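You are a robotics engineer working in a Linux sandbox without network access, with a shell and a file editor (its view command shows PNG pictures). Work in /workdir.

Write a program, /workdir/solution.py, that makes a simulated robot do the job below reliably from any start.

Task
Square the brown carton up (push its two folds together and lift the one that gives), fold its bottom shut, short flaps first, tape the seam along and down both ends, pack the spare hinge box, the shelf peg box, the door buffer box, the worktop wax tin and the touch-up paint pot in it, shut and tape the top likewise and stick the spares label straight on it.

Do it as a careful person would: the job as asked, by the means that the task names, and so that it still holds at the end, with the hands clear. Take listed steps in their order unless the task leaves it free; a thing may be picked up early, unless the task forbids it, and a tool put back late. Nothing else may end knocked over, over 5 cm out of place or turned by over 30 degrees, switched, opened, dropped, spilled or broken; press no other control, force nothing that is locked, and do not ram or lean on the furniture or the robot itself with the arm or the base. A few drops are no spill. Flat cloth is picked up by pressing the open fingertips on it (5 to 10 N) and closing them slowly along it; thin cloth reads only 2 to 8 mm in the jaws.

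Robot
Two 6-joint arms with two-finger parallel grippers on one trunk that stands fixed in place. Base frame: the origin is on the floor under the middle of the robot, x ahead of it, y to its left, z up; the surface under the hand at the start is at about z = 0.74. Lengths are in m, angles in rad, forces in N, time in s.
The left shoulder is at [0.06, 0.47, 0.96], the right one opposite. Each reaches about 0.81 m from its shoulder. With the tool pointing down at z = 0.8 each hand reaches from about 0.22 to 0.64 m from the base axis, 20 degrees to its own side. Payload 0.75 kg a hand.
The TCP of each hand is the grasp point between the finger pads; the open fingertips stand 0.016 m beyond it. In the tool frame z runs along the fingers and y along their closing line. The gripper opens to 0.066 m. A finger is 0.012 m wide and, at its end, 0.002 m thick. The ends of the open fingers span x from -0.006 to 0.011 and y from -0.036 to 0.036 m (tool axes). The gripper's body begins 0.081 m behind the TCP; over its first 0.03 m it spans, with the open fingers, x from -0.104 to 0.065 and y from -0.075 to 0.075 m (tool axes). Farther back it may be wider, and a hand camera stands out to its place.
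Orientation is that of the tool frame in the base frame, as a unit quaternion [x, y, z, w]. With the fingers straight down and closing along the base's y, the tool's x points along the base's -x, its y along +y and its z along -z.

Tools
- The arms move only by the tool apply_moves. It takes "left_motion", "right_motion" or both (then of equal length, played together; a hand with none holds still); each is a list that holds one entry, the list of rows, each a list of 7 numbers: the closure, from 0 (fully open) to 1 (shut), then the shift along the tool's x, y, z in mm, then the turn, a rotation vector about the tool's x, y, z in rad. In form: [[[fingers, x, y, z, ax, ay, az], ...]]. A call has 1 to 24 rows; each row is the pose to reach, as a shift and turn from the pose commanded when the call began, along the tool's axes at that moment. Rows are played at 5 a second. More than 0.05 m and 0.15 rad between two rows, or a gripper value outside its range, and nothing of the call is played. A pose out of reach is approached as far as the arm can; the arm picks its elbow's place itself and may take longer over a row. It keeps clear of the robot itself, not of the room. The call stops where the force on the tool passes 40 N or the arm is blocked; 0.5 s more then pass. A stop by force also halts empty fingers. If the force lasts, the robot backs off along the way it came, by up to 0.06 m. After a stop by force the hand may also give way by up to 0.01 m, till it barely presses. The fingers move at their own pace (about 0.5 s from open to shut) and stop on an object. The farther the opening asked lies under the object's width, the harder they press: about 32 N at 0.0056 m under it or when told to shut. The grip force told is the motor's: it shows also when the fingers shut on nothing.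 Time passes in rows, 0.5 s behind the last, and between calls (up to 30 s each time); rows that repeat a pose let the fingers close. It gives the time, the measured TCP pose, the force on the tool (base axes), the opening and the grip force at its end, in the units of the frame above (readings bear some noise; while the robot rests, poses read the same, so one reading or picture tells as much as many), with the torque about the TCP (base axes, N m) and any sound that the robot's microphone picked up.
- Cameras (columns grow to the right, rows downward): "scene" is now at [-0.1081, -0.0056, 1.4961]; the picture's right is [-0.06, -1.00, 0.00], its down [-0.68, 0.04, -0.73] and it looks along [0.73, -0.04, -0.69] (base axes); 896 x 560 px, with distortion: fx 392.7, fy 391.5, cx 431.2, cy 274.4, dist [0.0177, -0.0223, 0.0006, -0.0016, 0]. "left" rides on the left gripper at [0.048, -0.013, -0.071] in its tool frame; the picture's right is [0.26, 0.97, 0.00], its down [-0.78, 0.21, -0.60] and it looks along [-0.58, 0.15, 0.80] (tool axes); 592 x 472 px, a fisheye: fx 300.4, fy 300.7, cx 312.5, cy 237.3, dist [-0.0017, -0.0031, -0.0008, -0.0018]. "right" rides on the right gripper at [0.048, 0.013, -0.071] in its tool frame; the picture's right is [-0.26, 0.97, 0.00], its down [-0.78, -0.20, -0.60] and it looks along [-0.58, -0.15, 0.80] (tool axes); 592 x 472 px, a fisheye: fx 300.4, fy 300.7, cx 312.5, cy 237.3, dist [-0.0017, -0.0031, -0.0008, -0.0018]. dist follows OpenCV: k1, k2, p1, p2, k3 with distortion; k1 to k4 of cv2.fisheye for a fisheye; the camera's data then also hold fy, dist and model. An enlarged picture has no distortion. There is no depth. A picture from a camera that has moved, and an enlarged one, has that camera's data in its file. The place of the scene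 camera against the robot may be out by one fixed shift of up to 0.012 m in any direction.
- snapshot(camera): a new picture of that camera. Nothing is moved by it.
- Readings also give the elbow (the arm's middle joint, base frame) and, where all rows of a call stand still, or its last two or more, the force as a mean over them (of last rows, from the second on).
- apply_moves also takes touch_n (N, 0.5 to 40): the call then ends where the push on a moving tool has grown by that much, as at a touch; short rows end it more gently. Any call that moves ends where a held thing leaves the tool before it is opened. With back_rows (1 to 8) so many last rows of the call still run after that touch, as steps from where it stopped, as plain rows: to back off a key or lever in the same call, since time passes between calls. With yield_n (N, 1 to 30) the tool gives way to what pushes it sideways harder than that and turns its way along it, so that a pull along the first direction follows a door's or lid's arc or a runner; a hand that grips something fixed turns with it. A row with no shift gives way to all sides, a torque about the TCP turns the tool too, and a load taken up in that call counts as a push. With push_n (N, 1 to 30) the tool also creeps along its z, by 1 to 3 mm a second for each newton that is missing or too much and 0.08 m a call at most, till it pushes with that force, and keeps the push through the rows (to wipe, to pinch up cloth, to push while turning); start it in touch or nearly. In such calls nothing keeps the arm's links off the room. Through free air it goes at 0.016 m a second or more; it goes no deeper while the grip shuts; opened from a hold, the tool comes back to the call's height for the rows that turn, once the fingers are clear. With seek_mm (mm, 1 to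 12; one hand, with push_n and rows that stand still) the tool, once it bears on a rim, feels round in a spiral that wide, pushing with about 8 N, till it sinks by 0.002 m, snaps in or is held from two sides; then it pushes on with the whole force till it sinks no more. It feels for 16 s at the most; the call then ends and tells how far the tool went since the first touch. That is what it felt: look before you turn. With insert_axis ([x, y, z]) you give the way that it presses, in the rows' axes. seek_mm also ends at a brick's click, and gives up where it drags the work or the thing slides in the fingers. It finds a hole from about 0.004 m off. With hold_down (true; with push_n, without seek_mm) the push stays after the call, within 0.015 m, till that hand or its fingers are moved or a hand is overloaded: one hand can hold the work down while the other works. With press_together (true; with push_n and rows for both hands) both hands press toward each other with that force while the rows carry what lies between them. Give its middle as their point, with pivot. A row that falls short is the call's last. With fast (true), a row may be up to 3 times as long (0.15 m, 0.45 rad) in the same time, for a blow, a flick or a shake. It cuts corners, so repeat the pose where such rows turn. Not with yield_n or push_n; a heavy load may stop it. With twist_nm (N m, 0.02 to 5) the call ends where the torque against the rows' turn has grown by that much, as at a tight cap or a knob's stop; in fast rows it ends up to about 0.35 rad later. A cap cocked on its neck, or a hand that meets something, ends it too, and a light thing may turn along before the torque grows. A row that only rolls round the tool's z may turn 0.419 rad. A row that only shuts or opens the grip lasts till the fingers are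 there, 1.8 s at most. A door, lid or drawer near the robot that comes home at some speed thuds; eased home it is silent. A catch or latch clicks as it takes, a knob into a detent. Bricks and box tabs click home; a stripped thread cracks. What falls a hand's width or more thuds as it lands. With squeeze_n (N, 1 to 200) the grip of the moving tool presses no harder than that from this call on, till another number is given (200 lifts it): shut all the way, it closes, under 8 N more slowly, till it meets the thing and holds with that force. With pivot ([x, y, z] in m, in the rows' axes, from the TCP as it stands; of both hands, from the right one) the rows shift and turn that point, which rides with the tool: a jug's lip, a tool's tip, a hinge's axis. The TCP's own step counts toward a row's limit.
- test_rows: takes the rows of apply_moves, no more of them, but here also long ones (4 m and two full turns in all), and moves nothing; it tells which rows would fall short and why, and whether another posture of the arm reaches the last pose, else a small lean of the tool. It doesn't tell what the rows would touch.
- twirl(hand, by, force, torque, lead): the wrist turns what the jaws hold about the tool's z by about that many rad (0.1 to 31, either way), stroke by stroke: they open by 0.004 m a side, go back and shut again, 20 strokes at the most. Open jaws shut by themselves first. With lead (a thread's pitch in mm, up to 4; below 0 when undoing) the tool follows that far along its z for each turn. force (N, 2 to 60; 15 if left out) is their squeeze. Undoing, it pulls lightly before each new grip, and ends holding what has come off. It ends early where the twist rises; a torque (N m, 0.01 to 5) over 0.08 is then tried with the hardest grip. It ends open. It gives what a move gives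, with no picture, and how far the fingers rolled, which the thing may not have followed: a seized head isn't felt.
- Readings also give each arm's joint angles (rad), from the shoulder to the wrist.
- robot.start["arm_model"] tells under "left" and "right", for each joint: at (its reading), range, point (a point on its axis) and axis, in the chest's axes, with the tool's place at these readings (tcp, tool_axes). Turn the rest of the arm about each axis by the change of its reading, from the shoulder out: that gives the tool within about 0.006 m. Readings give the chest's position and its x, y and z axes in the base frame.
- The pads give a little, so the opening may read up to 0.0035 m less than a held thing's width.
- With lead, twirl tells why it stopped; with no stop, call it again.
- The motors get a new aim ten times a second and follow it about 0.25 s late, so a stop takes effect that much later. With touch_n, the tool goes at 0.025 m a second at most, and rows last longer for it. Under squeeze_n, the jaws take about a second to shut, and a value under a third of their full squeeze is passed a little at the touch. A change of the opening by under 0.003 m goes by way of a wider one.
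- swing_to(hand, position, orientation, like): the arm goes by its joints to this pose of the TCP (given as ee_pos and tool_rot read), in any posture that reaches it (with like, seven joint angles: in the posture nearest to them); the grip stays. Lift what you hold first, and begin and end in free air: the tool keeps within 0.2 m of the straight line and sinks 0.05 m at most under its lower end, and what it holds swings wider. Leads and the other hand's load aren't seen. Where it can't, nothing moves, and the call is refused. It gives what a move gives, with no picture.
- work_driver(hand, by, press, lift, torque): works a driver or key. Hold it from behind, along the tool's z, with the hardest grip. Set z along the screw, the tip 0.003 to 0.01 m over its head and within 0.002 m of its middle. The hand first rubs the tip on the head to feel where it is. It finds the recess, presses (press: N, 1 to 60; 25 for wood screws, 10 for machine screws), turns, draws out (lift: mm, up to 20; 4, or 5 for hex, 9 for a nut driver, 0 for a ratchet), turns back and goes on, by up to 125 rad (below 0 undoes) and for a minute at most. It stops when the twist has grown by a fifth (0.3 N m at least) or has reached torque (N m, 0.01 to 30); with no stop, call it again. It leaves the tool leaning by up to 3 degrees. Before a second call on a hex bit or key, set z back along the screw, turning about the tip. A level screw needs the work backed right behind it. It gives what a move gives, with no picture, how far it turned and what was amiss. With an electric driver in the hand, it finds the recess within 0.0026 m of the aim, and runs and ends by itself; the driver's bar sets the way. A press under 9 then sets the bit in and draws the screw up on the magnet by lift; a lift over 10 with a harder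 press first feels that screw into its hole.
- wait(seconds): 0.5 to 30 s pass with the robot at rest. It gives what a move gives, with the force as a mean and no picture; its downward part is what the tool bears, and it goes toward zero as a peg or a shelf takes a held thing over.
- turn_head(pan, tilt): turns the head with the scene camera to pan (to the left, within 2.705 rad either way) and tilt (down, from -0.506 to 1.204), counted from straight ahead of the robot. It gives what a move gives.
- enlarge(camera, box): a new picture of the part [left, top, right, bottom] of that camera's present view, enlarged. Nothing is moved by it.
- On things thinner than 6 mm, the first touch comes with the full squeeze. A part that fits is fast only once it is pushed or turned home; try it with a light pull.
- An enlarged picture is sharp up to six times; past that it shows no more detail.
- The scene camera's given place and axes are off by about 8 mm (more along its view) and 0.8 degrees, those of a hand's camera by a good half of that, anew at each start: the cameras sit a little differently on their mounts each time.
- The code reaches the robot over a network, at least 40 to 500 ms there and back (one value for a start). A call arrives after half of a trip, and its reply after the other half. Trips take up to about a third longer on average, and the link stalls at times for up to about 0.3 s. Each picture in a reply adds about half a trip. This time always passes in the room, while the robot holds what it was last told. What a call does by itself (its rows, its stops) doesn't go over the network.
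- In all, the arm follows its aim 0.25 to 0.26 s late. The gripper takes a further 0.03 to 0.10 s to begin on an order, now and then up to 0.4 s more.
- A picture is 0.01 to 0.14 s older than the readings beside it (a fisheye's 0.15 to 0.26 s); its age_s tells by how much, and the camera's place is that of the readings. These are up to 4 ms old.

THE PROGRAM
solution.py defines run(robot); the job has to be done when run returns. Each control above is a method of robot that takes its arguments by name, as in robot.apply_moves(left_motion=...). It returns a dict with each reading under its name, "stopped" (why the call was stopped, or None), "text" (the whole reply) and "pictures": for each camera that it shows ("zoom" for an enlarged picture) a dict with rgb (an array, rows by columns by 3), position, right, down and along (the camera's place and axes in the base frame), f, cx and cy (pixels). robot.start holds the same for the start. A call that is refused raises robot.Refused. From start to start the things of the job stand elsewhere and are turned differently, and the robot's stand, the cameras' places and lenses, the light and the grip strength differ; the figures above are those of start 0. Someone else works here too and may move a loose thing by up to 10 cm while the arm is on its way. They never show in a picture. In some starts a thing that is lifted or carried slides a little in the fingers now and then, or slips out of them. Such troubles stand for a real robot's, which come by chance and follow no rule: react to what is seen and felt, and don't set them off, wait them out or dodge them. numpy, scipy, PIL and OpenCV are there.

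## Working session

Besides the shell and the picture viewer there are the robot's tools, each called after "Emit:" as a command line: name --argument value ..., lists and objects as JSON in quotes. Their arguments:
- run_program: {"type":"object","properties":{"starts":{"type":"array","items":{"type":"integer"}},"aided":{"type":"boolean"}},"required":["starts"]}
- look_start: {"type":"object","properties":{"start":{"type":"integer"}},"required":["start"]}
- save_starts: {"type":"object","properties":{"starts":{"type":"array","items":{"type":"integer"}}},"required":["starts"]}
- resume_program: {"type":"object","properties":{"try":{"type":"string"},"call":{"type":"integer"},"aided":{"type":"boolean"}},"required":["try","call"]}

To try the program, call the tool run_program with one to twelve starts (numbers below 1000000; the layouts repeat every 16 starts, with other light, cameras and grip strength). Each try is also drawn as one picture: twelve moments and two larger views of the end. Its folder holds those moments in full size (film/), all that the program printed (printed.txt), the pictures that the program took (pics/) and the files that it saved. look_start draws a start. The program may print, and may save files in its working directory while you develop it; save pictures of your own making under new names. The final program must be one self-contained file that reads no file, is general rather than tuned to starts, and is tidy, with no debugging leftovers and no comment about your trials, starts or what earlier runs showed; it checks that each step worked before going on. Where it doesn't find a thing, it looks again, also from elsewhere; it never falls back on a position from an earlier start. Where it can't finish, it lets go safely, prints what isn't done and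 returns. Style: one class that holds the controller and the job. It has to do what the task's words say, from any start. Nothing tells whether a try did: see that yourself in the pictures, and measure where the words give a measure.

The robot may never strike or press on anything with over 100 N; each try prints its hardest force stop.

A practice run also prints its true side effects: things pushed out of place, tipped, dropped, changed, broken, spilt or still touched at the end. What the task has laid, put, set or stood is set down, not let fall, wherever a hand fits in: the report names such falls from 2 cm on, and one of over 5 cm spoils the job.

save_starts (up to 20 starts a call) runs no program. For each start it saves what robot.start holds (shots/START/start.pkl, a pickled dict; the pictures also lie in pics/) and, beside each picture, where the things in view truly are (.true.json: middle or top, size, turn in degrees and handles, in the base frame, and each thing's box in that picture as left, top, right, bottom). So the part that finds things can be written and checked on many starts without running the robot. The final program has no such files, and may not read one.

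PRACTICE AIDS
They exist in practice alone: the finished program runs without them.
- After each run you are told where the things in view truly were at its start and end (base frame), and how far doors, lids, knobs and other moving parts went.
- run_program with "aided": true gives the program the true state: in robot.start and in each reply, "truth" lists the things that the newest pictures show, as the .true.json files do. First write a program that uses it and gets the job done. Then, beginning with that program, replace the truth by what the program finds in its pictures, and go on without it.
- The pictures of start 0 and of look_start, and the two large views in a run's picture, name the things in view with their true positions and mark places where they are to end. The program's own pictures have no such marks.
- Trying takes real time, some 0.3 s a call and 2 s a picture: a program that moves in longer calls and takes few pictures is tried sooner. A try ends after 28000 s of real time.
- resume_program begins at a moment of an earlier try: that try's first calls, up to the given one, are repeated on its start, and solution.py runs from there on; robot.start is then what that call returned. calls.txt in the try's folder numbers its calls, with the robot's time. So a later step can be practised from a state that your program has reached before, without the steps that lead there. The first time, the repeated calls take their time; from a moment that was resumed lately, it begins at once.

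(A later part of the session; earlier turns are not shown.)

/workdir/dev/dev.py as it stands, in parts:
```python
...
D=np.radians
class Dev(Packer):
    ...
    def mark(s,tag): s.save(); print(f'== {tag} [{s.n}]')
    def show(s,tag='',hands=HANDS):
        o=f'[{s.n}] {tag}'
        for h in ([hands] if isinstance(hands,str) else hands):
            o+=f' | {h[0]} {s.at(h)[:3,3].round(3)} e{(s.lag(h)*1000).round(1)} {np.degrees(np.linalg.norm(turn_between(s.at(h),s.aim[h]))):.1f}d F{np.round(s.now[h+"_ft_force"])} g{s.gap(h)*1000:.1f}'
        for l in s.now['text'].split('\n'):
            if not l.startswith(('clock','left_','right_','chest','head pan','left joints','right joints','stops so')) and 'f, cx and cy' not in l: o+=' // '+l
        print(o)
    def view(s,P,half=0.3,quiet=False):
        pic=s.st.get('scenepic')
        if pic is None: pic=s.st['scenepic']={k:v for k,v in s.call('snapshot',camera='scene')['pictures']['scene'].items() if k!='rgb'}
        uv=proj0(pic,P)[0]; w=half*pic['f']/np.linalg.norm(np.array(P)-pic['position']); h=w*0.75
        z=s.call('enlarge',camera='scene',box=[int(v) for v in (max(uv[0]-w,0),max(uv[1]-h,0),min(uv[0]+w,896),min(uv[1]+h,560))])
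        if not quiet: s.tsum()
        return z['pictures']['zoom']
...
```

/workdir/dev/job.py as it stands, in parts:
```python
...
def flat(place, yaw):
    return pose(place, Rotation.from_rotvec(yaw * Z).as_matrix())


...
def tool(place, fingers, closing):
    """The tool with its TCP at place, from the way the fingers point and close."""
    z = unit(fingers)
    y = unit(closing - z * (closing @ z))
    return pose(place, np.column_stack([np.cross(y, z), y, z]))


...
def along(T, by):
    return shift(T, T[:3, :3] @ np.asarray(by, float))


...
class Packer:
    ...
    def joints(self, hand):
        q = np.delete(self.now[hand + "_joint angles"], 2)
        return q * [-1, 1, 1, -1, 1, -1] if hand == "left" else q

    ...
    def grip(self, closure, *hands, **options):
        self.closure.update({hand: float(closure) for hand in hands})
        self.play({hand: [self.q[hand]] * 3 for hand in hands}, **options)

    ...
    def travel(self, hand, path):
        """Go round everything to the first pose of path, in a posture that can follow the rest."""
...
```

Emit:
resume_program --try "026_start13" --call 81 --aided true

```text
start 13: the program crashed; ended at 266 s after 13 calls; force stops 0; side effects: none; picture: runs/037_start13/film.png
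truly, at the start (base frame, m): brown carton middle [0.487, -0.142, 0.742], turned -112.0 degrees; spare hinge box middle [0.392, 0.192, 0.757], turned 100.0 degrees; brown carton inside top [0.445, -0.126, 0.828], turned -112.0 degrees; shelf peg box middle [0.338, 0.027, 0.753], turned -52.0 degrees; door buffer box middle [0.494, 0.179, 0.755], turned -62.0 degrees; worktop wax tin middle [0.37, 0.286, 0.753], turned -118.0 degrees; touch-up paint pot middle [0.48, 0.069, 0.765], turned -167.0 degrees; spares label middle [0.609, 0.121, 0.815], turned -94.0 degrees; brown carton left bottom flap middle [0.416, -0.076, 0.749], turned to 0.0 degrees (shut 90.0, open 0.0); brown carton front bottom flap middle [0.399, -0.107, 0.742], turned to 0.0 degrees (shut 90.0, open 0.0); brown carton back bottom flap middle [0.337, -0.265, 0.752], turned to 0.0 degrees (shut 90.0, open 0.0); brown carton left wall middle [0.499, -0.109, 0.749], turned to 2.0 degrees (shut 90.0, open 0.0); label feeder middle [0.635, 0.119, 0.777], turned -94.0 degrees; brown carton back wall middle [0.424, -0.3, 0.752], turned to 178.0 degrees (shut 90.0, open 0.0); brown carton left top flap middle [0.583, -0.143, 0.749], turned to 0.0 degrees (shut 90.0, open 0.0); brown carton front top flap middle [0.574, -0.177, 0.742], turned to 0.0 degrees (shut 90.0, open 0.0)
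truly, at the end (base frame, m): brown carton middle [0.442, -0.104, 0.876], turned -144.0 degrees; spare hinge box middle [0.392, 0.192, 0.757], turned 100.0 degrees; brown carton inside top [0.493, -0.175, 0.921], turned -144.0 degrees; shelf peg box middle [0.338, 0.027, 0.753], turned -52.0 degrees; door buffer box middle [0.494, 0.179, 0.755], turned -62.0 degrees; worktop wax tin middle [0.37, 0.286, 0.753], turned -118.0 degrees; touch-up paint pot middle [0.479, 0.074, 0.765], turned -164.0 degrees; spares label middle [0.609, 0.121, 0.815], turned -94.0 degrees; brown carton right bottom flap middle [0.356, -0.26, 0.966], turned to 1.0 degrees (shut 90.0, open 0.0); brown carton right wall middle [0.355, -0.26, 0.876], turned to 61.9 degrees (shut 90.0, open 0.0); brown carton back bottom flap middle [0.467, -0.276, 0.97], turned to -0.0 degrees (shut 90.0, open 0.0); brown carton front bottom flap middle [0.442, -0.105, 0.97], turned to 0.7 degrees (shut 90.0, open 0.0); brown carton back wall middle [0.467, -0.276, 0.876], turned to 118.1 degrees (shut 90.0, open 0.0); brown carton right top flap middle [0.356, -0.26, 0.787], turned to 0.5 degrees (shut 90.0, open 0.0); brown carton left bottom flap middle [0.554, -0.12, 0.966], turned to 0.6 degrees (shut 90.0, open 0.0); brown carton back top flap middle [0.467, -0.276, 0.783], turned to 0.2 degrees (shut 90.0, open 0.0)
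truly, parts that move: brown carton left bottom flap turns from 90 (shut) to 0 (open) degrees: 0 at the start, 0 to 0.6 on the way, 0.6 at the end; brown carton front bottom flap turns from 90 (shut) to 0 (open) degrees: 0 at the start, 0 to 0.7 on the way, 0.7 at the end; brown carton back bottom flap turns from 90 (shut) to 0 (open) degrees: 0 at the start, -2.4 to 1.5 on the way, -0 at the end; brown carton left wall turns from 90 (shut) to 0 (open) degrees: 2 at the start, 2 to 66.3 on the way, 63.7 at the end; brown carton back wall turns from 90 (shut) to 0 (open) degrees: 178 at the start, 113.7 to 178 on the way, 118.1 at the end; brown carton left top flap turns from 90 (shut) to 0 (open) degrees: 0 at the start, 0 to 0 on the way, 0 at the end; brown carton front top flap turns from 90 (shut) to 0 (open) degrees: 0 at the start, 0 to 0.2 on the way, 0.2 at the end; brown carton right bottom flap turns from 90 (shut) to 0 (open) degrees: 0.7 at the start, -1.5 to 6.7 on the way, 1 at the end
[91] grip | r [ 0.368 -0.223  0.82 ] e[-0.8 -0.8 -0.3] 0.4d F[-1. -1.  1.] g2.9
Traceback (most recent call last):
  File "solution.py", line 6, in run
    standup(s,C,a,b,D(66.3),(0.43,-0.17),heading(D(-145)))
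    ~~~~~~~^^^^^^^^^^^^^^^^^^^^^^^^^^^^^^^^^^^^^^^^^^^^^^^
  File "/workdir/dev/steps.py", line 33, in standup
    s.go('right',P[2:-2]); s.go('right',P[-2],step=0.005); s.grip(0.3,'right'); s.go('right',P[-1],step=0.015)
                                                           ~~~~~~^^^^^^^^^^^^^
  File "/workdir/dev/job.py", line 293, in grip
    self.play({hand: [self.q[hand]] * 3 for hand in hands}, **options)
    ~~~~~~~~~^^^^^^^^^^^^^^^^^^^^^^^^^^^^^^^^^^^^^^^^^^^^^^^^^^^^^^^^^
  File "/workdir/dev/job.py", line 268, in play
    raise Trouble("a move fell short: " + (reply["stopped"] or "out of reach"))
job.Trouble: a move fell short: out of reach
```

```bash
cd /workdir; python3 dev/mont.py last -1 1 800
```

```text
/workdir/runs/037_start13 1 (800, 500)
```

View /workdir/tmp/m.png

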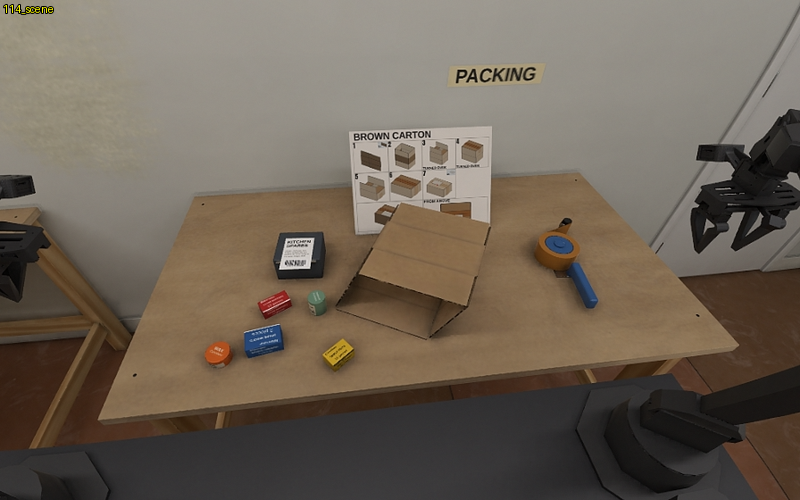

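```bash
cd /workdir; tail -4 runs/037_start13/calls.txt; cat > solution.py <<'E'
import sys; sys.path.insert(0,'/workdir/dev')
from steps import *
def run(robot):
    s=Dev(robot,('037',93)); s.show('before','right'); print(s.q['right'],s.joints('right'))
    try: s.grip(0.3,'right')
    except Trouble: print(s.now['text'][:400])
    s.go('right',along(s.aim['right'],[0,0,-0.05]),step=0.015)
    s.things['carton']=(flat([0.455,-0.19,0.875],D(-144)),np.array([0.17,0.09,0.135]))
    s.travel('right',tool([0.28,-0.62,1.08],-Z,Y)); s.view([0.45,-0.17,0.88]); s.mark('stood')
E
python3 dev/dry.py 13 r
```

```text
91 257.7 s apply_moves
92 262.2 s apply_moves
93 263.6 s apply_moves
94 266.1 s apply_moves
dry ok 98 0.0 s
```

Emit:
resume_program --try "037_start13" --call 93 --aided true

```text
start 13: the program ran to its end; ended at 273 s after 5 calls; force stops 0; side effects: none; picture: runs/038_start13/film.png
truly, at the start (base frame, m): brown carton middle [0.487, -0.142, 0.742], turned -112.0 degrees; spare hinge box middle [0.392, 0.192, 0.757], turned 100.0 degrees; brown carton inside top [0.445, -0.126, 0.828], turned -112.0 degrees; shelf peg box middle [0.338, 0.027, 0.753], turned -52.0 degrees; door buffer box middle [0.494, 0.179, 0.755], turned -62.0 degrees; worktop wax tin middle [0.37, 0.286, 0.753], turned -118.0 degrees; touch-up paint pot middle [0.48, 0.069, 0.765], turned -167.0 degrees; spares label middle [0.609, 0.121, 0.815], turned -94.0 degrees; brown carton left bottom flap middle [0.416, -0.076, 0.749], turned to 0.0 degrees (shut 90.0, open 0.0); brown carton front bottom flap middle [0.399, -0.107, 0.742], turned to 0.0 degrees (shut 90.0, open 0.0); brown carton back bottom flap middle [0.337, -0.265, 0.752], turned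 to 0.0 degrees (shut 90.0, open 0.0); brown carton left wall middle [0.499, -0.109, 0.749], turned to 2.0 degrees (shut 90.0, open 0.0); label feeder middle [0.635, 0.119, 0.777], turned -94.0 degrees; brown carton back wall middle [0.424, -0.3, 0.752], turned to 178.0 degrees (shut 90.0, open 0.0); brown carton left top flap middle [0.583, -0.143, 0.749], turned to 0.0 degrees (shut 90.0, open 0.0); brown carton front top flap middle [0.574, -0.177, 0.742], turned to 0.0 degrees (shut 90.0, open 0.0)
truly, at the end (base frame, m): brown carton middle [0.429, -0.122, 0.876], turned -143.0 degrees; spare hinge box middle [0.392, 0.192, 0.757], turned 100.0 degrees; brown carton inside top [0.481, -0.191, 0.921], turned -143.0 degrees; shelf peg box middle [0.338, 0.027, 0.753], turned -52.0 degrees; door buffer box middle [0.494, 0.179, 0.755], turned -62.0 degrees; worktop wax tin middle [0.37, 0.286, 0.753], turned -118.0 degrees; touch-up paint pot middle [0.479, 0.074, 0.765], turned -164.0 degrees; spares label middle [0.609, 0.121, 0.815], turned -94.0 degrees; brown carton right bottom flap middle [0.349, -0.279, 0.966], turned to -1.5 degrees (shut 90.0, open 0.0); brown carton right wall middle [0.35, -0.279, 0.876], turned to 65.0 degrees (shut 90.0, open 0.0); brown carton back bottom flap middle [0.466, -0.291, 0.97], turned to -0.2 degrees (shut 90.0, open 0.0); blue tape gun middle [0.546, -0.595, 0.769], turned -8.0 degrees; brown carton back wall middle [0.466, -0.291, 0.876], turned to 115.0 degrees (shut 90.0, open 0.0); brown carton right top flap middle [0.35, -0.278, 0.787], turned to 0.8 degrees (shut 90.0, open 0.0)
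truly, parts that move: brown carton left bottom flap turns from 90 (shut) to 0 (open) degrees: 0 at the start, 0 to 0.6 on the way, 0.6 at the end; brown carton front bottom flap turns from 90 (shut) to 0 (open) degrees: 0 at the start, 0 to 0.4 on the way, 0.4 at the end; brown carton back bottom flap turns from 90 (shut) to 0 (open) degrees: 0 at the start, -2.4 to 1.5 on the way, -0.2 at the end; brown carton left wall turns from 90 (shut) to 0 (open) degrees: 2 at the start, 2 to 66.3 on the way, 64.7 at the end; brown carton back wall turns from 90 (shut) to 0 (open) degrees: 178 at the start, 113.7 to 178 on the way, 115 at the end; brown carton left top flap turns from 90 (shut) to 0 (open) degrees: 0 at the start, 0 to 0 on the way, 0 at the end; brown carton front top flap turns from 90 (shut) to 0 (open) degrees: 0 at the start, 0 to 1.3 on the way, 1.3 at the end; brown carton right bottom flap turns from 90 (shut) to 0 (open) degrees: 0.7 at the start, -1.5 to 6.3 on the way, -1.5 at the end
[93] before | r [ 0.342 -0.242  1.009] e[10.5 -3.3 25.9] 4.7d F[-1. -7. 29.] g3.1
[ 0.2621 -0.025   2.1188  0.9627  1.1982  1.1895] [ 0.23  -0.065  2.094  1.     1.213  1.178]
clock: 265.9
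left_ee_pos: [0.2952, 0.4499, 1.0809]
left_tool_rot: [-0.003, 1.0, -0.004, -0.002]
left_ft_force: [0.2, -1.0, 0.0]
left_mean force: [0.44, -0.21, 0.11]
left_moment: [-0.01, 0.01, -0.02]
left_finger_gap: 0.0
left_finger_force: 14.9
left_joint angles: [0.079, -0.401, 0.0, 1.902, 0.007, 1.646, 0.084]
left_elbow: [-0.0013, 0.4772, 1.2551]
right_ee_pos: [0.3429, -0.2425, 1.0096]
right_tool
   T[98] wall 65.0 | bot R-1.5 B-0.2 | top R0.8 | ([0.429, -0.122, 0.876], -143.0, 90)
== stood [98]
```

```bash
cd /workdir; ls; ls dev src; wc -l src/*.py dev/*.py; cat src/00_head.py src/10_geom.py
```

```text
dev
pics
runs
shots
solution.py
src
start0
tmp
dev:
__pycache__
base.py
box.py
build.py
ctl.py
dev.py
dry.py
gun.py
job.py
kin.py
lag.py
lag2.py
layouts.py
mont.py
p
rect.py
scan1.py
steps.py

src:
00_head.py
10_geom.py
30_motion.py
   21 src/00_head.py
  182 src/10_geom.py
  176 src/30_motion.py
  168 dev/base.py
    8 dev/box.py
    4 dev/build.py
  136 dev/ctl.py
   69 dev/dev.py
   41 dev/dry.py
   19 dev/gun.py
  378 dev/job.py
   47 dev/kin.py
   23 dev/lag.py
   35 dev/lag2.py
   26 dev/layouts.py
   21 dev/mont.py
   13 dev/rect.py
   11 dev/scan1.py
   34 dev/steps.py
 1412 total
"""Squares, shuts, tapes, packs and labels a folding carton with two arms."""
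import cv2
import numpy as np
from scipy import ndimage
from scipy.optimize import least_squares
from scipy.spatial.transform import Rotation

X, Y, Z = np.eye(3)
HANDS = ("left", "right")
rad = np.radians

# The arms: shoulders, links, joint ranges, and how far each joint trails its aim.
SHOULDER = {"left": np.array([0.06, 0.47, 0.96]), "right": np.array([0.06, -0.47, 0.96])}
UPPER, CRANK, FORE, HAND = np.hypot(0.3, 0.06), np.arctan2(0.06, 0.3), 0.3, 0.2
Q_MIN = np.array([-3.054, -1.815, 0.035, -3.054, -1.832, -3.054])
Q_MAX = np.array([3.054, 1.221, 3.106, 3.054, 2.199, 3.054])
FRICTION = np.array([0.005, 0.0098, 0.0088, 0.0036, 0.0032, 0.006])
GIVE = np.array([0.003, 0.003, 0.0065, 0.011, 0.012, 0.04])
FLANGE = np.array([[0.0, 0, 1], [0, 1, 0], [-1, 0, 0]])
TIP, JAW, TABLE = 0.016, 0.066, 0.74


class Trouble(Exception):
    """A step did not work."""


# ---- poses (4 x 4 matrices) ----

def unit(v):
    return np.asarray(v, float) / np.linalg.norm(v)


def heading(yaw):
    return np.array([np.cos(yaw), np.sin(yaw), 0.0])


def wrap(angle, period=2 * np.pi):
    return (angle + period / 2) % period - period / 2


def pose(place, axes=np.eye(3)):
    T = np.eye(4)
    T[:3, :3], T[:3, 3] = axes, place
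    return T


def flat(place, yaw):
    return pose(place, Rotation.from_rotvec(yaw * Z).as_matrix())


def yaw_of(T):
    return np.arctan2(T[1, 0], T[0, 0])


def tool(place, fingers, closing):
    """The tool with its TCP at place, from the way the fingers point and close."""
    z = unit(fingers)
    y = unit(closing - z * (closing @ z))
    return pose(place, np.column_stack([np.cross(y, z), y, z]))


def tip(place, fingers, closing, side=0.0):
    """Likewise with the fingertips at place, or the one that stands side off the middle."""
    return along(tool(place, fingers, closing), [0, side, -TIP])


def shift(T, by):
    return pose(T[:3, 3] + by, T[:3, :3])


def along(T, by):
    return shift(T, T[:3, :3] @ np.asarray(by, float))


def turned(T, axis, angle, about):
    R = Rotation.from_rotvec(axis * angle).as_matrix()
    return pose(about + R @ (T[:3, 3] - about), R @ T[:3, :3])


def put(T, points):
    return np.asarray(points, float) @ T[:3, :3].T + T[:3, 3]


def inverse(T):
    return np.linalg.inv(T)


def turn_between(A, B):
    return Rotation.from_matrix(B[:3, :3] @ A[:3, :3].T).as_rotvec()


def between(A, B, t):
    R = Rotation.from_rotvec(turn_between(A, B) * t).as_matrix()
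    return pose(A[:3, 3] * (1 - t) + B[:3, 3] * t, R @ A[:3, :3])


def steps(A, B, step, turn):
    far = np.linalg.norm(A[:3, 3] - B[:3, 3]) / step
    return max(1, int(np.ceil(max(far, np.linalg.norm(turn_between(A, B)) / turn) - 1e-6)))


def box_distance(T, half, points):
    out = np.abs((points - T[:3, 3]) @ T[:3, :3]) - half
    return np.linalg.norm(np.maximum(out, 0), axis=-1) + np.minimum(out.max(axis=-1), 0)


# ---- arm kinematics ----

def links(hand, q):
    """Elbow, wrist, forearm axes and tool axes for one or many sets of joint angles."""
    q = np.asarray(q)
    upper = Rotation.from_euler("ZY", q[..., :2]).as_matrix()
    fore = Rotation.from_euler("ZY", np.stack([q[..., 0], q[..., 1] + q[..., 2] - np.pi / 2], -1)).as_matrix()
    elbow = SHOULDER[hand] + upper @ [0.06, 0, 0.3]
    axes = fore @ Rotation.from_euler("XYX", q[..., 3:]).as_matrix() @ FLANGE
    return elbow, elbow + FORE * fore[..., 0], fore, axes


def forward(hand, q):
    _, wrist, _, axes = links(hand, q)
    return pose(wrist + HAND * axes[:, 2], axes)


def postures(hand, T):
    """The two sets of joint angles that give a tool pose; none if it is too far."""
    w = T[:3, 3] - HAND * T[:3, 2] - SHOULDER[hand]
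    d = np.linalg.norm(w)
    if not 0.05 < d < UPPER + FORE - 1e-4:
        return []
    q0 = np.arctan2(w[1], w[0])
    q1 = np.arccos(w[2] / d) - np.arccos((UPPER ** 2 + d * d - FORE ** 2) / (2 * UPPER * d)) - CRANK
    q2 = np.pi - np.arccos((UPPER ** 2 + FORE ** 2 - d * d) / (2 * UPPER * FORE)) + CRANK
    c0, s0, c, s = np.cos(q0), np.sin(q0), np.sin(q1 + q2), -np.cos(q1 + q2)
    M = np.array([[c0 * c, s0 * c, -s], [-s0, c0, 0], [c0 * s, s0 * s, c]]) @ T[:3, :3] @ FLANGE.T
    bend = np.arccos(np.clip(M[0, 0], -1, 1))
    return [np.array([q0, q1, q2, np.arctan2(k * M[1, 0], -k * M[2, 0]), k * bend,
                      np.arctan2(k * M[0, 1], k * M[0, 2])]) for k in (1, -1)]


def nearest_posture(hand, T, q):
    return min(postures(hand, T), key=lambda p: np.abs(p - q).sum(), default=None)


def leeway(q):
    """How far a posture is from the joints' ends and from the stretched arm, in rad."""
    return min((q - Q_MIN).min(), (Q_MAX - q).min(), q[2] - CRANK - 0.2)


def follow(hand, path, q):
    """The postures along a path of poses, from q on, and their least leeway."""
    track, least = [q], leeway(q)
    for A, B in zip(path, path[1:]):
        n = steps(A, B, 0.04, 0.15)
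        for i in range(1, n + 1):
            q = nearest_posture(hand, between(A, B, i / n) if i < n else B, track[-1])
            if q is None:
                return -9.0, np.array(track)
            least = min(least, leeway(q), 0.9 - np.abs(q - track[-1]).max())
            track.append(q)
    return least, np.array(track)


def best_track(hand, path):
    tracks = [follow(hand, path, q) for q in postures(hand, path[0])]
    return max(tracks, key=lambda t: t[0], default=(-9.0, None))


def levers(hand, q, point):
    """Rows that turn a force at point into the torque on each joint."""
    elbow, wrist, fore, axes = links(hand, q)
    pitch = fore[:, 1] * np.cos(q[3]) + fore[:, 2] * np.sin(q[3])
    pivots = np.array([SHOULDER[hand], SHOULDER[hand], elbow, wrist, wrist, wrist])
    return np.cross([Z, fore[:, 1], fore[:, 1], fore[:, 0], pitch, axes[:, 2]], point - pivots)


def sag(hand, q):
    """How far the arm's own weight bends each joint."""
    elbow, wrist, _, axes = links(hand, q)
    out = heading(q[0])
    e, w = (elbow - SHOULDER[hand]) @ out, (wrist - SHOULDER[hand]) @ out
    p = w + HAND * axes[:, 2] @ out
    lift = levers(hand, q, wrist + HAND * axes[:, 2])[:, 2]
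    return np.array([0, 0.0195 * w + 0.022 * e + 0.0136 * p, 0.021 * (w - e) + 0.008 * (p - e),
                     -0.044 * lift[3], -0.025 * lift[4], 0])


def hand_balls(closure):
    """The gripper as balls (x, y, z, radius) in the tool frame."""
    g = JAW / 2 * (1 - closure)
    pairs = [(0.002, g + 0.002, 0.009, 0.007), (0.002, g + 0.007, -0.012, 0.012), (0, g + 0.012, -0.035, 0.018),
             (0, g + 0.014, -0.062, 0.024), (0, 0.047, -0.108, 0.031)]
    middle = [(0, 0, -0.11, 0.036), (0.05, 0, -0.08, 0.017), (-0.05, 0, -0.125, 0.022), (-0.083, 0, -0.108, 0.03),
              (0, 0, -0.155, 0.036), (0, 0, -HAND, 0.042)]
    return np.array([(x, k * y, z, r) for x, y, z, r in pairs for k in (1, -1)] + middle)


def arm_balls(hand, q, balls):
    """Middles and radii of the arm's balls for many postures, given those that ride with the tool."""
    elbow, wrist, _, axes = links(hand, q)
    riding = wrist[:, None] + (balls[:, :3] + HAND * Z) @ axes.transpose(0, 2, 1)
    fore = elbow[:, None] + np.array([0, 0.2, 0.4, 0.6, 0.8])[:, None] * (wrist - elbow)[:, None]
    return np.concatenate([riding, fore], axis=1), np.r_[balls[:, 3], 0.055, 0.045, 0.04, 0.04, 0.04]
```

```bash
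cd /workdir; cat src/30_motion.py
```

```text
class Packer:
    """The controller and the job."""

    def __init__(self, robot):
        self.robot, self.now = robot, robot.start
        self.rng = np.random.default_rng(0)
        self.aim, self.q, self.lead, self.sent, self.closure, self.load = {}, {}, {}, {}, {}, {}
        self.things = {"trunk": (pose([-0.07, 0, 0.4]), np.array([0.265, 0.75, 0.445]))}
        for hand in HANDS:
            self.closure[hand] = 0.0
            self.settle(hand)
            self.sent[hand] = forward(hand, self.q[hand] - sag(hand, self.q[hand]))

    # ---- readings ----

    def call(self, name, **arguments):
        reply = getattr(self.robot, name)(**arguments)
        if "left_ee_pos" in reply:
            self.now = reply
        return reply

    def at(self, hand):
        return pose(self.now[hand + "_ee_pos"], Rotation.from_quat(self.now[hand + "_tool_rot"]).as_matrix())

    def joints(self, hand):
        q = np.delete(self.now[hand + "_joint angles"], 2)
        return q * [-1, 1, 1, -1, 1, -1] if hand == "left" else q

    def gap(self, hand):
        return self.now[hand + "_finger_gap"]

    def lag(self, hand):
        return self.at(hand)[:3, 3] - self.aim[hand][:3, 3]

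    def settle(self, hand):
        """Take the measured pose for the aim."""
        self.aim[hand] = self.sent[hand] = self.at(hand)
        self.q[hand], self.lead[hand] = self.joints(hand), np.zeros(6)

    # ---- moves ----

    def play(self, tracks, **options):
        """Send each hand through its postures, one a row, aiming off for friction and weight."""
        count = len(next(iter(tracks.values())))
        for first in range(0, count, 24):
            for hand, track in tracks.items():
                origin, rows = inverse(self.sent[hand]), []
                for q in track[first:first + 24]:
                    self.lead[hand] = np.clip(self.lead[hand] + 4 * (q - self.q[hand]), -FRICTION, FRICTION)
                    self.q[hand], self.aim[hand] = q, forward(hand, q)
                    droop = sag(hand, q)
                    if hand in self.load:
                        weight, balls = self.load[hand]
                        droop -= GIVE * weight * levers(hand, q, put(self.aim[hand], balls[0, :3]))[:, 2]
                    self.sent[hand] = forward(hand, q + self.lead[hand] - droop)
                    row = origin @ self.sent[hand]
                    rows.append([self.closure[hand], *(1000 * row[:3, 3]).tolist(),
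                                 *Rotation.from_matrix(row[:3, :3]).as_rotvec().tolist()])
                options[hand + "_motion"] = [rows]
            reply = self.call("apply_moves", **options)
            if reply["stopped"] or "out of reach" in reply["text"]:
                for hand in tracks:
                    self.settle(hand)
                raise Trouble("a move fell short: " + (reply["stopped"] or "out of reach"))

    def move(self, paths, step=0.03, turn=0.1, rest=0, **options):
        """Straight moves through the poses given for each hand, the hands in step."""
        paths = {h: [p] if isinstance(p, np.ndarray) else list(p) for h, p in paths.items()}
        tracks, last = {h: [self.q[h]] for h in paths}, dict(self.aim)
        for leg in zip(*paths.values()):
            n = max(steps(last[h], T, step, turn) for h, T in zip(paths, leg))
            for hand, T in zip(paths, leg):
                for i in range(1, n + 1):
                    q = nearest_posture(hand, between(last[hand], T, i / n), tracks[hand][-1])
                    if q is None or (q < Q_MIN).any() or (q > Q_MAX).any():
                        raise Trouble(f"the {hand} hand cannot reach {T[:3, 3].round(2)}")
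                    tracks[hand].append(q)
                last[hand] = T
        self.play({h: t[1:] + t[-1:] * rest for h, t in tracks.items()}, **options)

    def go(self, hand, path, **options):
        self.move({hand: path}, **options)

    def by(self, hand, offset, **options):
        self.go(hand, shift(self.aim[hand], offset), **options)

    def grip(self, closure, *hands, **options):
        self.closure.update({hand: float(closure) for hand in hands})
        self.play({hand: [self.q[hand]] * 3 for hand in hands}, **options)

    def balls(self, hand, closure=None):
        balls = hand_balls(self.closure[hand] if closure is None else closure)
        return np.vstack([balls, self.load[hand][1]]) if hand in self.load else balls

    def clearances(self, hand, track, closure=None, without=()):
        """For each posture, how far the arm and its load stay from each thing in the room."""
        points, radii = arm_balls(hand, np.atleast_2d(track), self.balls(hand, closure))
        gaps = [points[..., 2] - TABLE]
        gaps += [box_distance(*box, points) for name, box in self.things.items() if name not in without]
        other = HANDS[hand == "left"]
        if other not in without:
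            others, their_radii = arm_balls(other, self.q[other][None], self.balls(other))
            gaps.append((np.linalg.norm(points[:, :, None] - others[0], axis=-1) - their_radii).min(axis=-1))
        return (np.array(gaps) - radii).min(axis=-1).T

    def route(self, hand, goal):
        """Corners of a free way to a posture, found by growing a tree from each end."""
        start = self.q[hand]
        need = np.minimum(self.clearances(hand, [start, goal]).min(axis=0) - 0.002, 0.03)

        def free(a, b):
            track = np.linspace(a, b, int(np.abs(b - a).max() / 0.03) + 2)
            blocked = (self.clearances(hand, track) < need).any(axis=1)
            return (True, b) if not blocked.any() else (False, track[max(blocked.argmax() - 2, 0)])

        if free(start, goal)[0]:
            return [start, goal]
        low = np.maximum(np.minimum(start, goal) - 0.7, Q_MIN + 0.1)
        high = np.minimum(np.maximum(start, goal) + 0.7, Q_MAX - 0.1)
        low[2] = max(low[2], 0.5)
        trees = [[[start]], [[goal]]]
        for count in range(1500):
            target, tips = self.rng.uniform(low, high), {}
            for side in (count % 2, 1 - count % 2):
                branch = min(trees[side], key=lambda way: np.linalg.norm(way[-1] - target))
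                joined, target = free(branch[-1], target)
                tips[side] = branch + [target]
                trees[side].append(tips[side])
            if joined:
                way = tips[0] + tips[1][::-1]
                way = np.vstack([np.linspace(a, b, 4, endpoint=False) for a, b in zip(way, way[1:])] + [goal])
                corners = [0]
                while corners[-1] < len(way) - 1:
                    i = corners[-1]
                    corners.append(next((j for j in range(len(way) - 1, i, -1) if free(way[i], way[j])[0]), i + 1))
                return way[corners]
        raise Trouble(f"no free way for the {hand} hand")

    def travel(self, hand, path):
        """Go round everything to the first pose of path, in a posture that can follow the rest."""
        path = [path] if isinstance(path, np.ndarray) else path
        tracks = [follow(hand, path, q) for q in postures(hand, path[0])]
        tracks = [t for t in tracks if t[0] > 0]
        if not tracks:
            raise Trouble(f"the {hand} hand cannot reach {path[0][:3, 3].round(2)}")
        goal = max(tracks, key=lambda t: min(t[0], 0.3) - 0.02 * np.abs(t[1][0] - self.q[hand]).sum())[1][0]
        corners, track = self.route(hand, goal), []
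        for a, b in zip(corners, corners[1:]):
            n = int(np.abs(b - a).max() / 0.12) + 1
            while True:
                poses = [forward(hand, q) for q in np.linspace(a, b, n + 1)]
                if all(steps(A, B, 0.036, 0.115) == 1 for A, B in zip(poses, poses[1:])):
                    break
                n += 1 + n // 8
            track += list(np.linspace(a, b, n + 1)[1:])
        self.play({hand: track})
        if np.abs(self.joints(hand) - goal).max() > 0.5:
            self.q[hand] = self.joints(hand)
            if follow(hand, path, self.q[hand])[0] < 0:
                raise Trouble(f"the {hand} wrist turned the other way")

    def choose(self, hand, paths, closure=None, without=(), near=0.02, table=True):
        """Of many paths, listed from the most wanted on, the index of the best that the arm can follow."""
        best, most = None, -np.inf
        for i, path in enumerate(paths):
            room, track = best_track(hand, path)
            if room > 0.02:
                gap = self.clearances(hand, track, closure, without)[:, 0 if table else 1:].min()
                score = min(room, 0.3) + 30 * min(gap, near) - 0.1 * i / len(paths)
                if gap > 0 and score > most:
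                    best, most = i, score
        if best is None:
            raise Trouble(f"the {hand} hand has no room near {paths[0][-1][:3, 3].round(2)}")
        return best
```

```bash
cd /workdir; cat dev/dev.py dev/steps.py dev/dry.py dev/mont.py; cat solution.py
```

```text
"""development wrapper round job.Packer: state per call, truth, debug pictures"""
import sys,os,glob,pickle,json,time; sys.path.insert(0,'/workdir/dev')
import build
from job import *
import job
np.set_printoptions(precision=4,suppress=True,linewidth=170)
from base import project as proj0
D=np.radians
class Dev(Packer):
    SKIP=('robot','now','n')
    def __init__(s,robot,resume=None):
        s.n=0; s.truth={}; s.st={}
        Packer.__init__(s,robot); s.settruth(robot.start)
        if resume and robot.start['clock']>0:
            s.n=resume[1]; st={}
            with open(glob.glob(f'/workdir/runs/{resume[0]}*/state.pkl')[0],'rb') as fh:
                while True:
                    try: k,v=pickle.load(fh); st[k]=v
                    except Exception: break
            for k in sorted(st):
                if k<s.n:
                    with open('state.pkl','ab') as g: pickle.dump((k,st[k]),g)
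            s.__dict__.update(pickle.loads(st[s.n]))
    def settruth(s,r):
        if isinstance(r.get('truth'),list):
            s.truth={t['name']:t for t in r['truth']}; s.st.setdefault('seen',{}).update(s.truth)
    def save(s):
        with open('state.pkl','ab') as f: pickle.dump((s.n,pickle.dumps({k:v for k,v in s.__dict__.items() if k not in s.SKIP})),f)
    def call(s,name,**kw):
        s.n+=1; r=Packer.call(s,name,**kw)
        if name in('snapshot','enlarge'): s.settruth(r)
        s.save(); return r
    def mark(s,tag): s.save(); print(f'== {tag} [{s.n}]')
    def show(s,tag='',hands=HANDS):
        o=f'[{s.n}] {tag}'
        for h in ([hands] if isinstance(hands,str) else hands):
            o+=f' | {h[0]} {s.at(h)[:3,3].round(3)} e{(s.lag(h)*1000).round(1)} {np.degrees(np.linalg.norm(turn_between(s.at(h),s.aim[h]))):.1f}d F{np.round(s.now[h+"_ft_force"])} g{s.gap(h)*1000:.1f}'
        for l in s.now['text'].split('\n'):
            if not l.startswith(('clock','left_','right_','chest','head pan','left joints','right joints','stops so')) and 'f, cx and cy' not in l: o+=' // '+l
        print(o)
    def view(s,P,half=0.3,quiet=False):
        pic=s.st.get('scenepic')
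        if pic is None: pic=s.st['scenepic']={k:v for k,v in s.call('snapshot',camera='scene')['pictures']['scene'].items() if k!='rgb'}
        uv=proj0(pic,P)[0]; w=half*pic['f']/np.linalg.norm(np.array(P)-pic['position']); h=w*0.75
        z=s.call('enlarge',camera='scene',box=[int(v) for v in (max(uv[0]-w,0),max(uv[1]-h,0),min(uv[0]+w,896),min(uv[1]+h,560))])
        if not quiet: s.tsum()
        return z['pictures']['zoom']
    def tsum(s):
        T=s.truth; g=lambda n:T.get("brown carton "+n,{}).get("now"); c=T.get("brown carton")
        f=lambda e:" ".join(k[0].upper()+str(g(k+" "+e+" flap")) for k in ("left","right","front","back") if g(k+" "+e+" flap") is not None)
        print(f"   T[{s.n}] wall",s.wall(),"| bot",f("bottom"),"| top",f("top"),"|","" if not c else (c["centre"],c["yaw"],c["tilt"]))
    def wall(s):
        g=lambda n:s.truth.get("brown carton "+n,{}).get("now")
        return g("left wall") or g("right wall") or (g("back wall") and round(180-g("back wall"),1))
    def true_things(s):
        for n,t in s.st['seen'].items():
            if 'size' in t and 'centre' in t and not n.startswith('brown') and n!='spares label':
                s.things[n]=(flat(t['centre'],D(t['yaw'])),np.array(t['size'])/2)
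    def lying(s):
        t=s.truth['brown carton']; a=heading(D(t['yaw'])); return np.array([*t['centre'][:2],0.74]),a,np.cross(Z,a)
    def choose(s,hand,paths,closure=None,without=(),**kw):
        try: return Packer.choose(s,hand,paths,closure,without,**kw)
        except Trouble:
            names=['table']+[n for n in s.things if n not in without]+['other']
            for p in paths[:8]:
                room,tr=best_track(hand,p)
                c=None if tr is None else s.clearances(hand,tr,closure,without).min(axis=0)
                print('# room',round(room,2),None if tr is None else (len(tr),{n:round(float(v),3) for n,v in zip(names,c) if v<0.01}))
            raise
from dev import *
def park(s):
    s.things['wall']=(pose([0.9,0,1.0]),np.array([0.1,1,0.5]))
    s.travel('left',tool([0.3,0.45,1.08],-Z,Y)); s.travel('right',tool([0.28,-0.62,1.08],-Z,Y))
    s.call('snapshot',camera='scene'); s.true_things()
def flatbox(s,C,a,h=0.013): s.things['carton']=(flat(C+0.085*a+h/2*Z,np.arctan2(a[1],a[0])),np.array([0.205,0.135,h/2]))
def crack(s,C,a,b,top=40):
    flatbox(s,C,a); tl=D(30); tr=D(58)
    L=tip(C-0.008*a-0.15*b,-Z*np.cos(tl)+b*np.sin(tl),-a); R=tip(C+0.305*a-0.075*b,-Z*np.cos(tr)-a*np.sin(tr),Z,0.034)
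    s.grip(1,'left'); s.travel('right',[shift(R,0.05*Z),R]); s.travel('left',[shift(L,0.04*Z),L])
    s.move({'left':shift(L,0.004*Z),'right':shift(R,0.0005*Z)},step=0.01)
    s.by('left',-0.012*Z,step=0.005); L=shift(L,Z*(s.at('left')[2,3]+0.0005-L[2,3])); s.go('left',L,step=0.005)
    s.by('right',-0.035*a,step=0.004); s.by('left',0.026*b,step=0.004); s.by('left',-0.018*Z,step=0.004)
    R=s.aim['right']
    s.go('right',[shift(R,0.155*((np.cos(t)-1)*a+(np.sin(t)-0.035)*Z)) for t in D(np.linspace(2,top,5)[1:])],step=0.015)
def foldhand(O,a,ph,hmin=0.13):
    w=np.array([0.24+0.17*np.cos(ph),0.17*np.sin(ph)]); d=np.linalg.norm(w); h=max(w[1],hmin) if ph<np.pi/2 else w[1]
    el=np.arcsin(h/d)-np.arctan2(w[1],w[0])+ph/2; z=-a*np.cos(el)-Z*np.sin(el)
    return tip(O+a*np.sqrt(d*d-h*h)+(h+0.004)*Z+z*min(0.075,0.028/np.tan(ph/2)),z,Z)
def kframe(p,a,h): return pose(p,np.column_stack([a,h,np.cross(a,h)]))
def standup(s,C,a,b,ph,goal,a1):
    e=np.array([np.cos(ph),0,np.sin(ph)]); K0=along(kframe(C+0.002*Z,a,b),0.085*e); K2=kframe([*goal,0.74+0.135],a1,-Z)
    s.things['carton']=(K0,np.array([0.12+0.085*e[0],0.135,0.087*e[2]]))
    path=[shift(K0,0.03*Z)]+[between(K0,K2,t) for t in np.linspace(0,1,7)[1:]]
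    for T,z in zip(path[1:],(0.90,0.92,0.925,0.925,0.92,0.895)): T[2,3]=z
    path.append(K2); c=[]
    for p in (35,40,45,50):
      for sg in (1,-1):
        g=tool([0.12,-0.108,0],np.cos(D(p))*Y-np.sin(D(p))*e,sg*np.cross(Y,e))
        P=[along(K0@g,[0,0,-0.06]),K0@g]+[K@g for K in path]; c.append(P+[along(P[-1],[0,0,-0.05])])
    P=c[s.choose('right',c,0.4,('carton',))]
    s.grip(0.3,'right'); s.travel('right',P); s.go('right',P[1],step=0.015); s.grip(1,'right'); s.show('grip','right')
    s.go('right',P[2:-2]); s.go('right',P[-2],step=0.005); s.grip(0.3,'right'); s.go('right',P[-1],step=0.015)
    s.things['carton']=(K2,np.array([0.12+0.085*e[0],0.135,0.087*e[2]]))
"""kinematic mock: python3 dev/dry.py START [r]"""
import sys,runpy,io,contextlib,traceback; sys.path.insert(0,'/workdir/dev')
from dev import *
import dev
from layouts import truth
class Mock:
    class Refused(Exception): pass
    def __init__(s,n,resume):
        s.start=pickle.load(open(f'/workdir/shots/{n%16}/start.pkl','rb')); s.start['truth']=list(truth(n%16).values()); s.pics=s.start['pictures']; s.r=dict(s.start)
        if resume: s.start['clock']=1
    def reply(s,**kw):
        c=s.ctl; r=dict(s.r,stopped=None,text='',truth=list(c.truth.values()),**kw)
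        for h in HANDS:
            T=c.aim[h]; q=c.q[h]*([-1,1,1,-1,1,-1] if h=='left' else 1)
            r[h+'_ee_pos']=T[:3,3].tolist(); r[h+'_tool_rot']=Rotation.from_matrix(T[:3,:3]).as_quat().tolist(); r[h+'_joint angles']=np.insert(q,2,0).tolist()
            r[h+'_finger_gap']=0.066*(1-c.closure[h])
        return r
    def apply_moves(s,**kw):
        for h in HANDS:
            P=np.eye(4)
            for r in kw.get(h+'_motion',[[]])[0]:
                T=pose(np.array(r[1:4])/1000,Rotation.from_rotvec(r[4:]).as_matrix())
                if steps(P,T,0.05,0.15)>1: print('ROW TOO LONG',h,s.ctl.n)
                P=T
        return s.reply()
    def snapshot(s,camera): return s.reply(pictures={camera:s.pics[camera]})
    def enlarge(s,camera,box): return s.reply(pictures={'zoom':s.pics[camera]})
    def wait(s,**kw): return s.reply()
    def turn_head(s,**kw): return s.reply()
os.makedirs('/workdir/tmp/dry',exist_ok=True); os.chdir('/workdir/tmp/dry'); open('state.pkl','wb').close()
m=Mock(int(sys.argv[1]),len(sys.argv)>2); init=Dev.__init__
def hook(s,robot,*a,**k):
    m.ctl=s; init(s,robot,*a,**k); s.now=m.reply()
Dev.__init__=hook
o=io.StringIO(); t0=time.time()
try:
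    with contextlib.redirect_stdout(o): runpy.run_path('/workdir/solution.py')['run'](m)
    print('dry ok',m.ctl.n,round(time.time()-t0,1),'s')
except Exception:
    print(o.getvalue()[-300:]); print('\n'.join(l for l in traceback.format_exc().split('\n') if '^^' not in l and '~~' not in l)[-800:])
print('\n'.join([l for l in o.getvalue().split('\n') if l.startswith(('WARN','ROW','#'))][:25]))
import sys,glob,re
from PIL import Image, ImageDraw
# mont.py run pattern(s) [cols] [width]
run=sorted(glob.glob(f'/workdir/runs/{sys.argv[1]}*'))[-1] if sys.argv[1]!='last' else sorted(glob.glob('/workdir/runs/*'),key=lambda d:int(d.split('/')[-1].split('_')[0]))[-1]
sel=sys.argv[2]; cols=int(sys.argv[3]) if len(sys.argv)>3 else 3; w=int(sys.argv[4]) if len(sys.argv)>4 else 560
fs=sorted(glob.glob(run+'/pics/*.png'),key=lambda f:int(f.split('/')[-1].split('_')[0]))
if sel=='film': fs=sorted(glob.glob(run+'/film/*.png'))
elif sel=='all': fs=[f for f in fs if not f.split('/')[-1].startswith('000')]
elif sel in('zoom','scene','left','right'): fs=[f for f in fs if sel in f.split('/')[-1] and not f.split('/')[-1].startswith('000')]
elif sel.startswith('-'): fs=fs[int(sel):]
else:
    want=set()
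    for a in sel.split(','):
        if '-' in a: x,y=a.split('-'); want|=set(range(int(x),int(y)+1))
        else: want.add(int(a))
    fs=[f for f in fs if int(f.split('/')[-1].split('_')[0]) in want]
ims=[Image.open(f).convert('RGB') for f in fs]; ims=[i.resize((w,int(i.height*w/i.width)),Image.LANCZOS) for i in ims]
h=max(i.height for i in ims); W=Image.new('RGB',(w*min(cols,len(ims)),h*((len(ims)+cols-1)//cols)))
for k,(i,f) in enumerate(zip(ims,fs)):
    ImageDraw.Draw(i).text((3,3),f.split('/')[-1][:-4],fill=(255,255,0),stroke_width=1,stroke_fill=(0,0,0)); W.paste(i,((k%cols)*w,(k//cols)*h))
W.save('/workdir/tmp/m.png'); print(run,len(ims),W.size)
import sys; sys.path.insert(0,'/workdir/dev')
from steps import *
def run(robot):
    s=Dev(robot,('037',93)); s.show('before','right'); print(s.q['right'],s.joints('right'))
    try: s.grip(0.3,'right')
    except Trouble: print(s.now['text'][:400])
    s.go('right',along(s.aim['right'],[0,0,-0.05]),step=0.015)
    s.things['carton']=(flat([0.455,-0.19,0.875],D(-144)),np.array([0.17,0.09,0.135]))
    s.travel('right',tool([0.28,-0.62,1.08],-Z,Y)); s.view([0.45,-0.17,0.88]); s.mark('stood')
```

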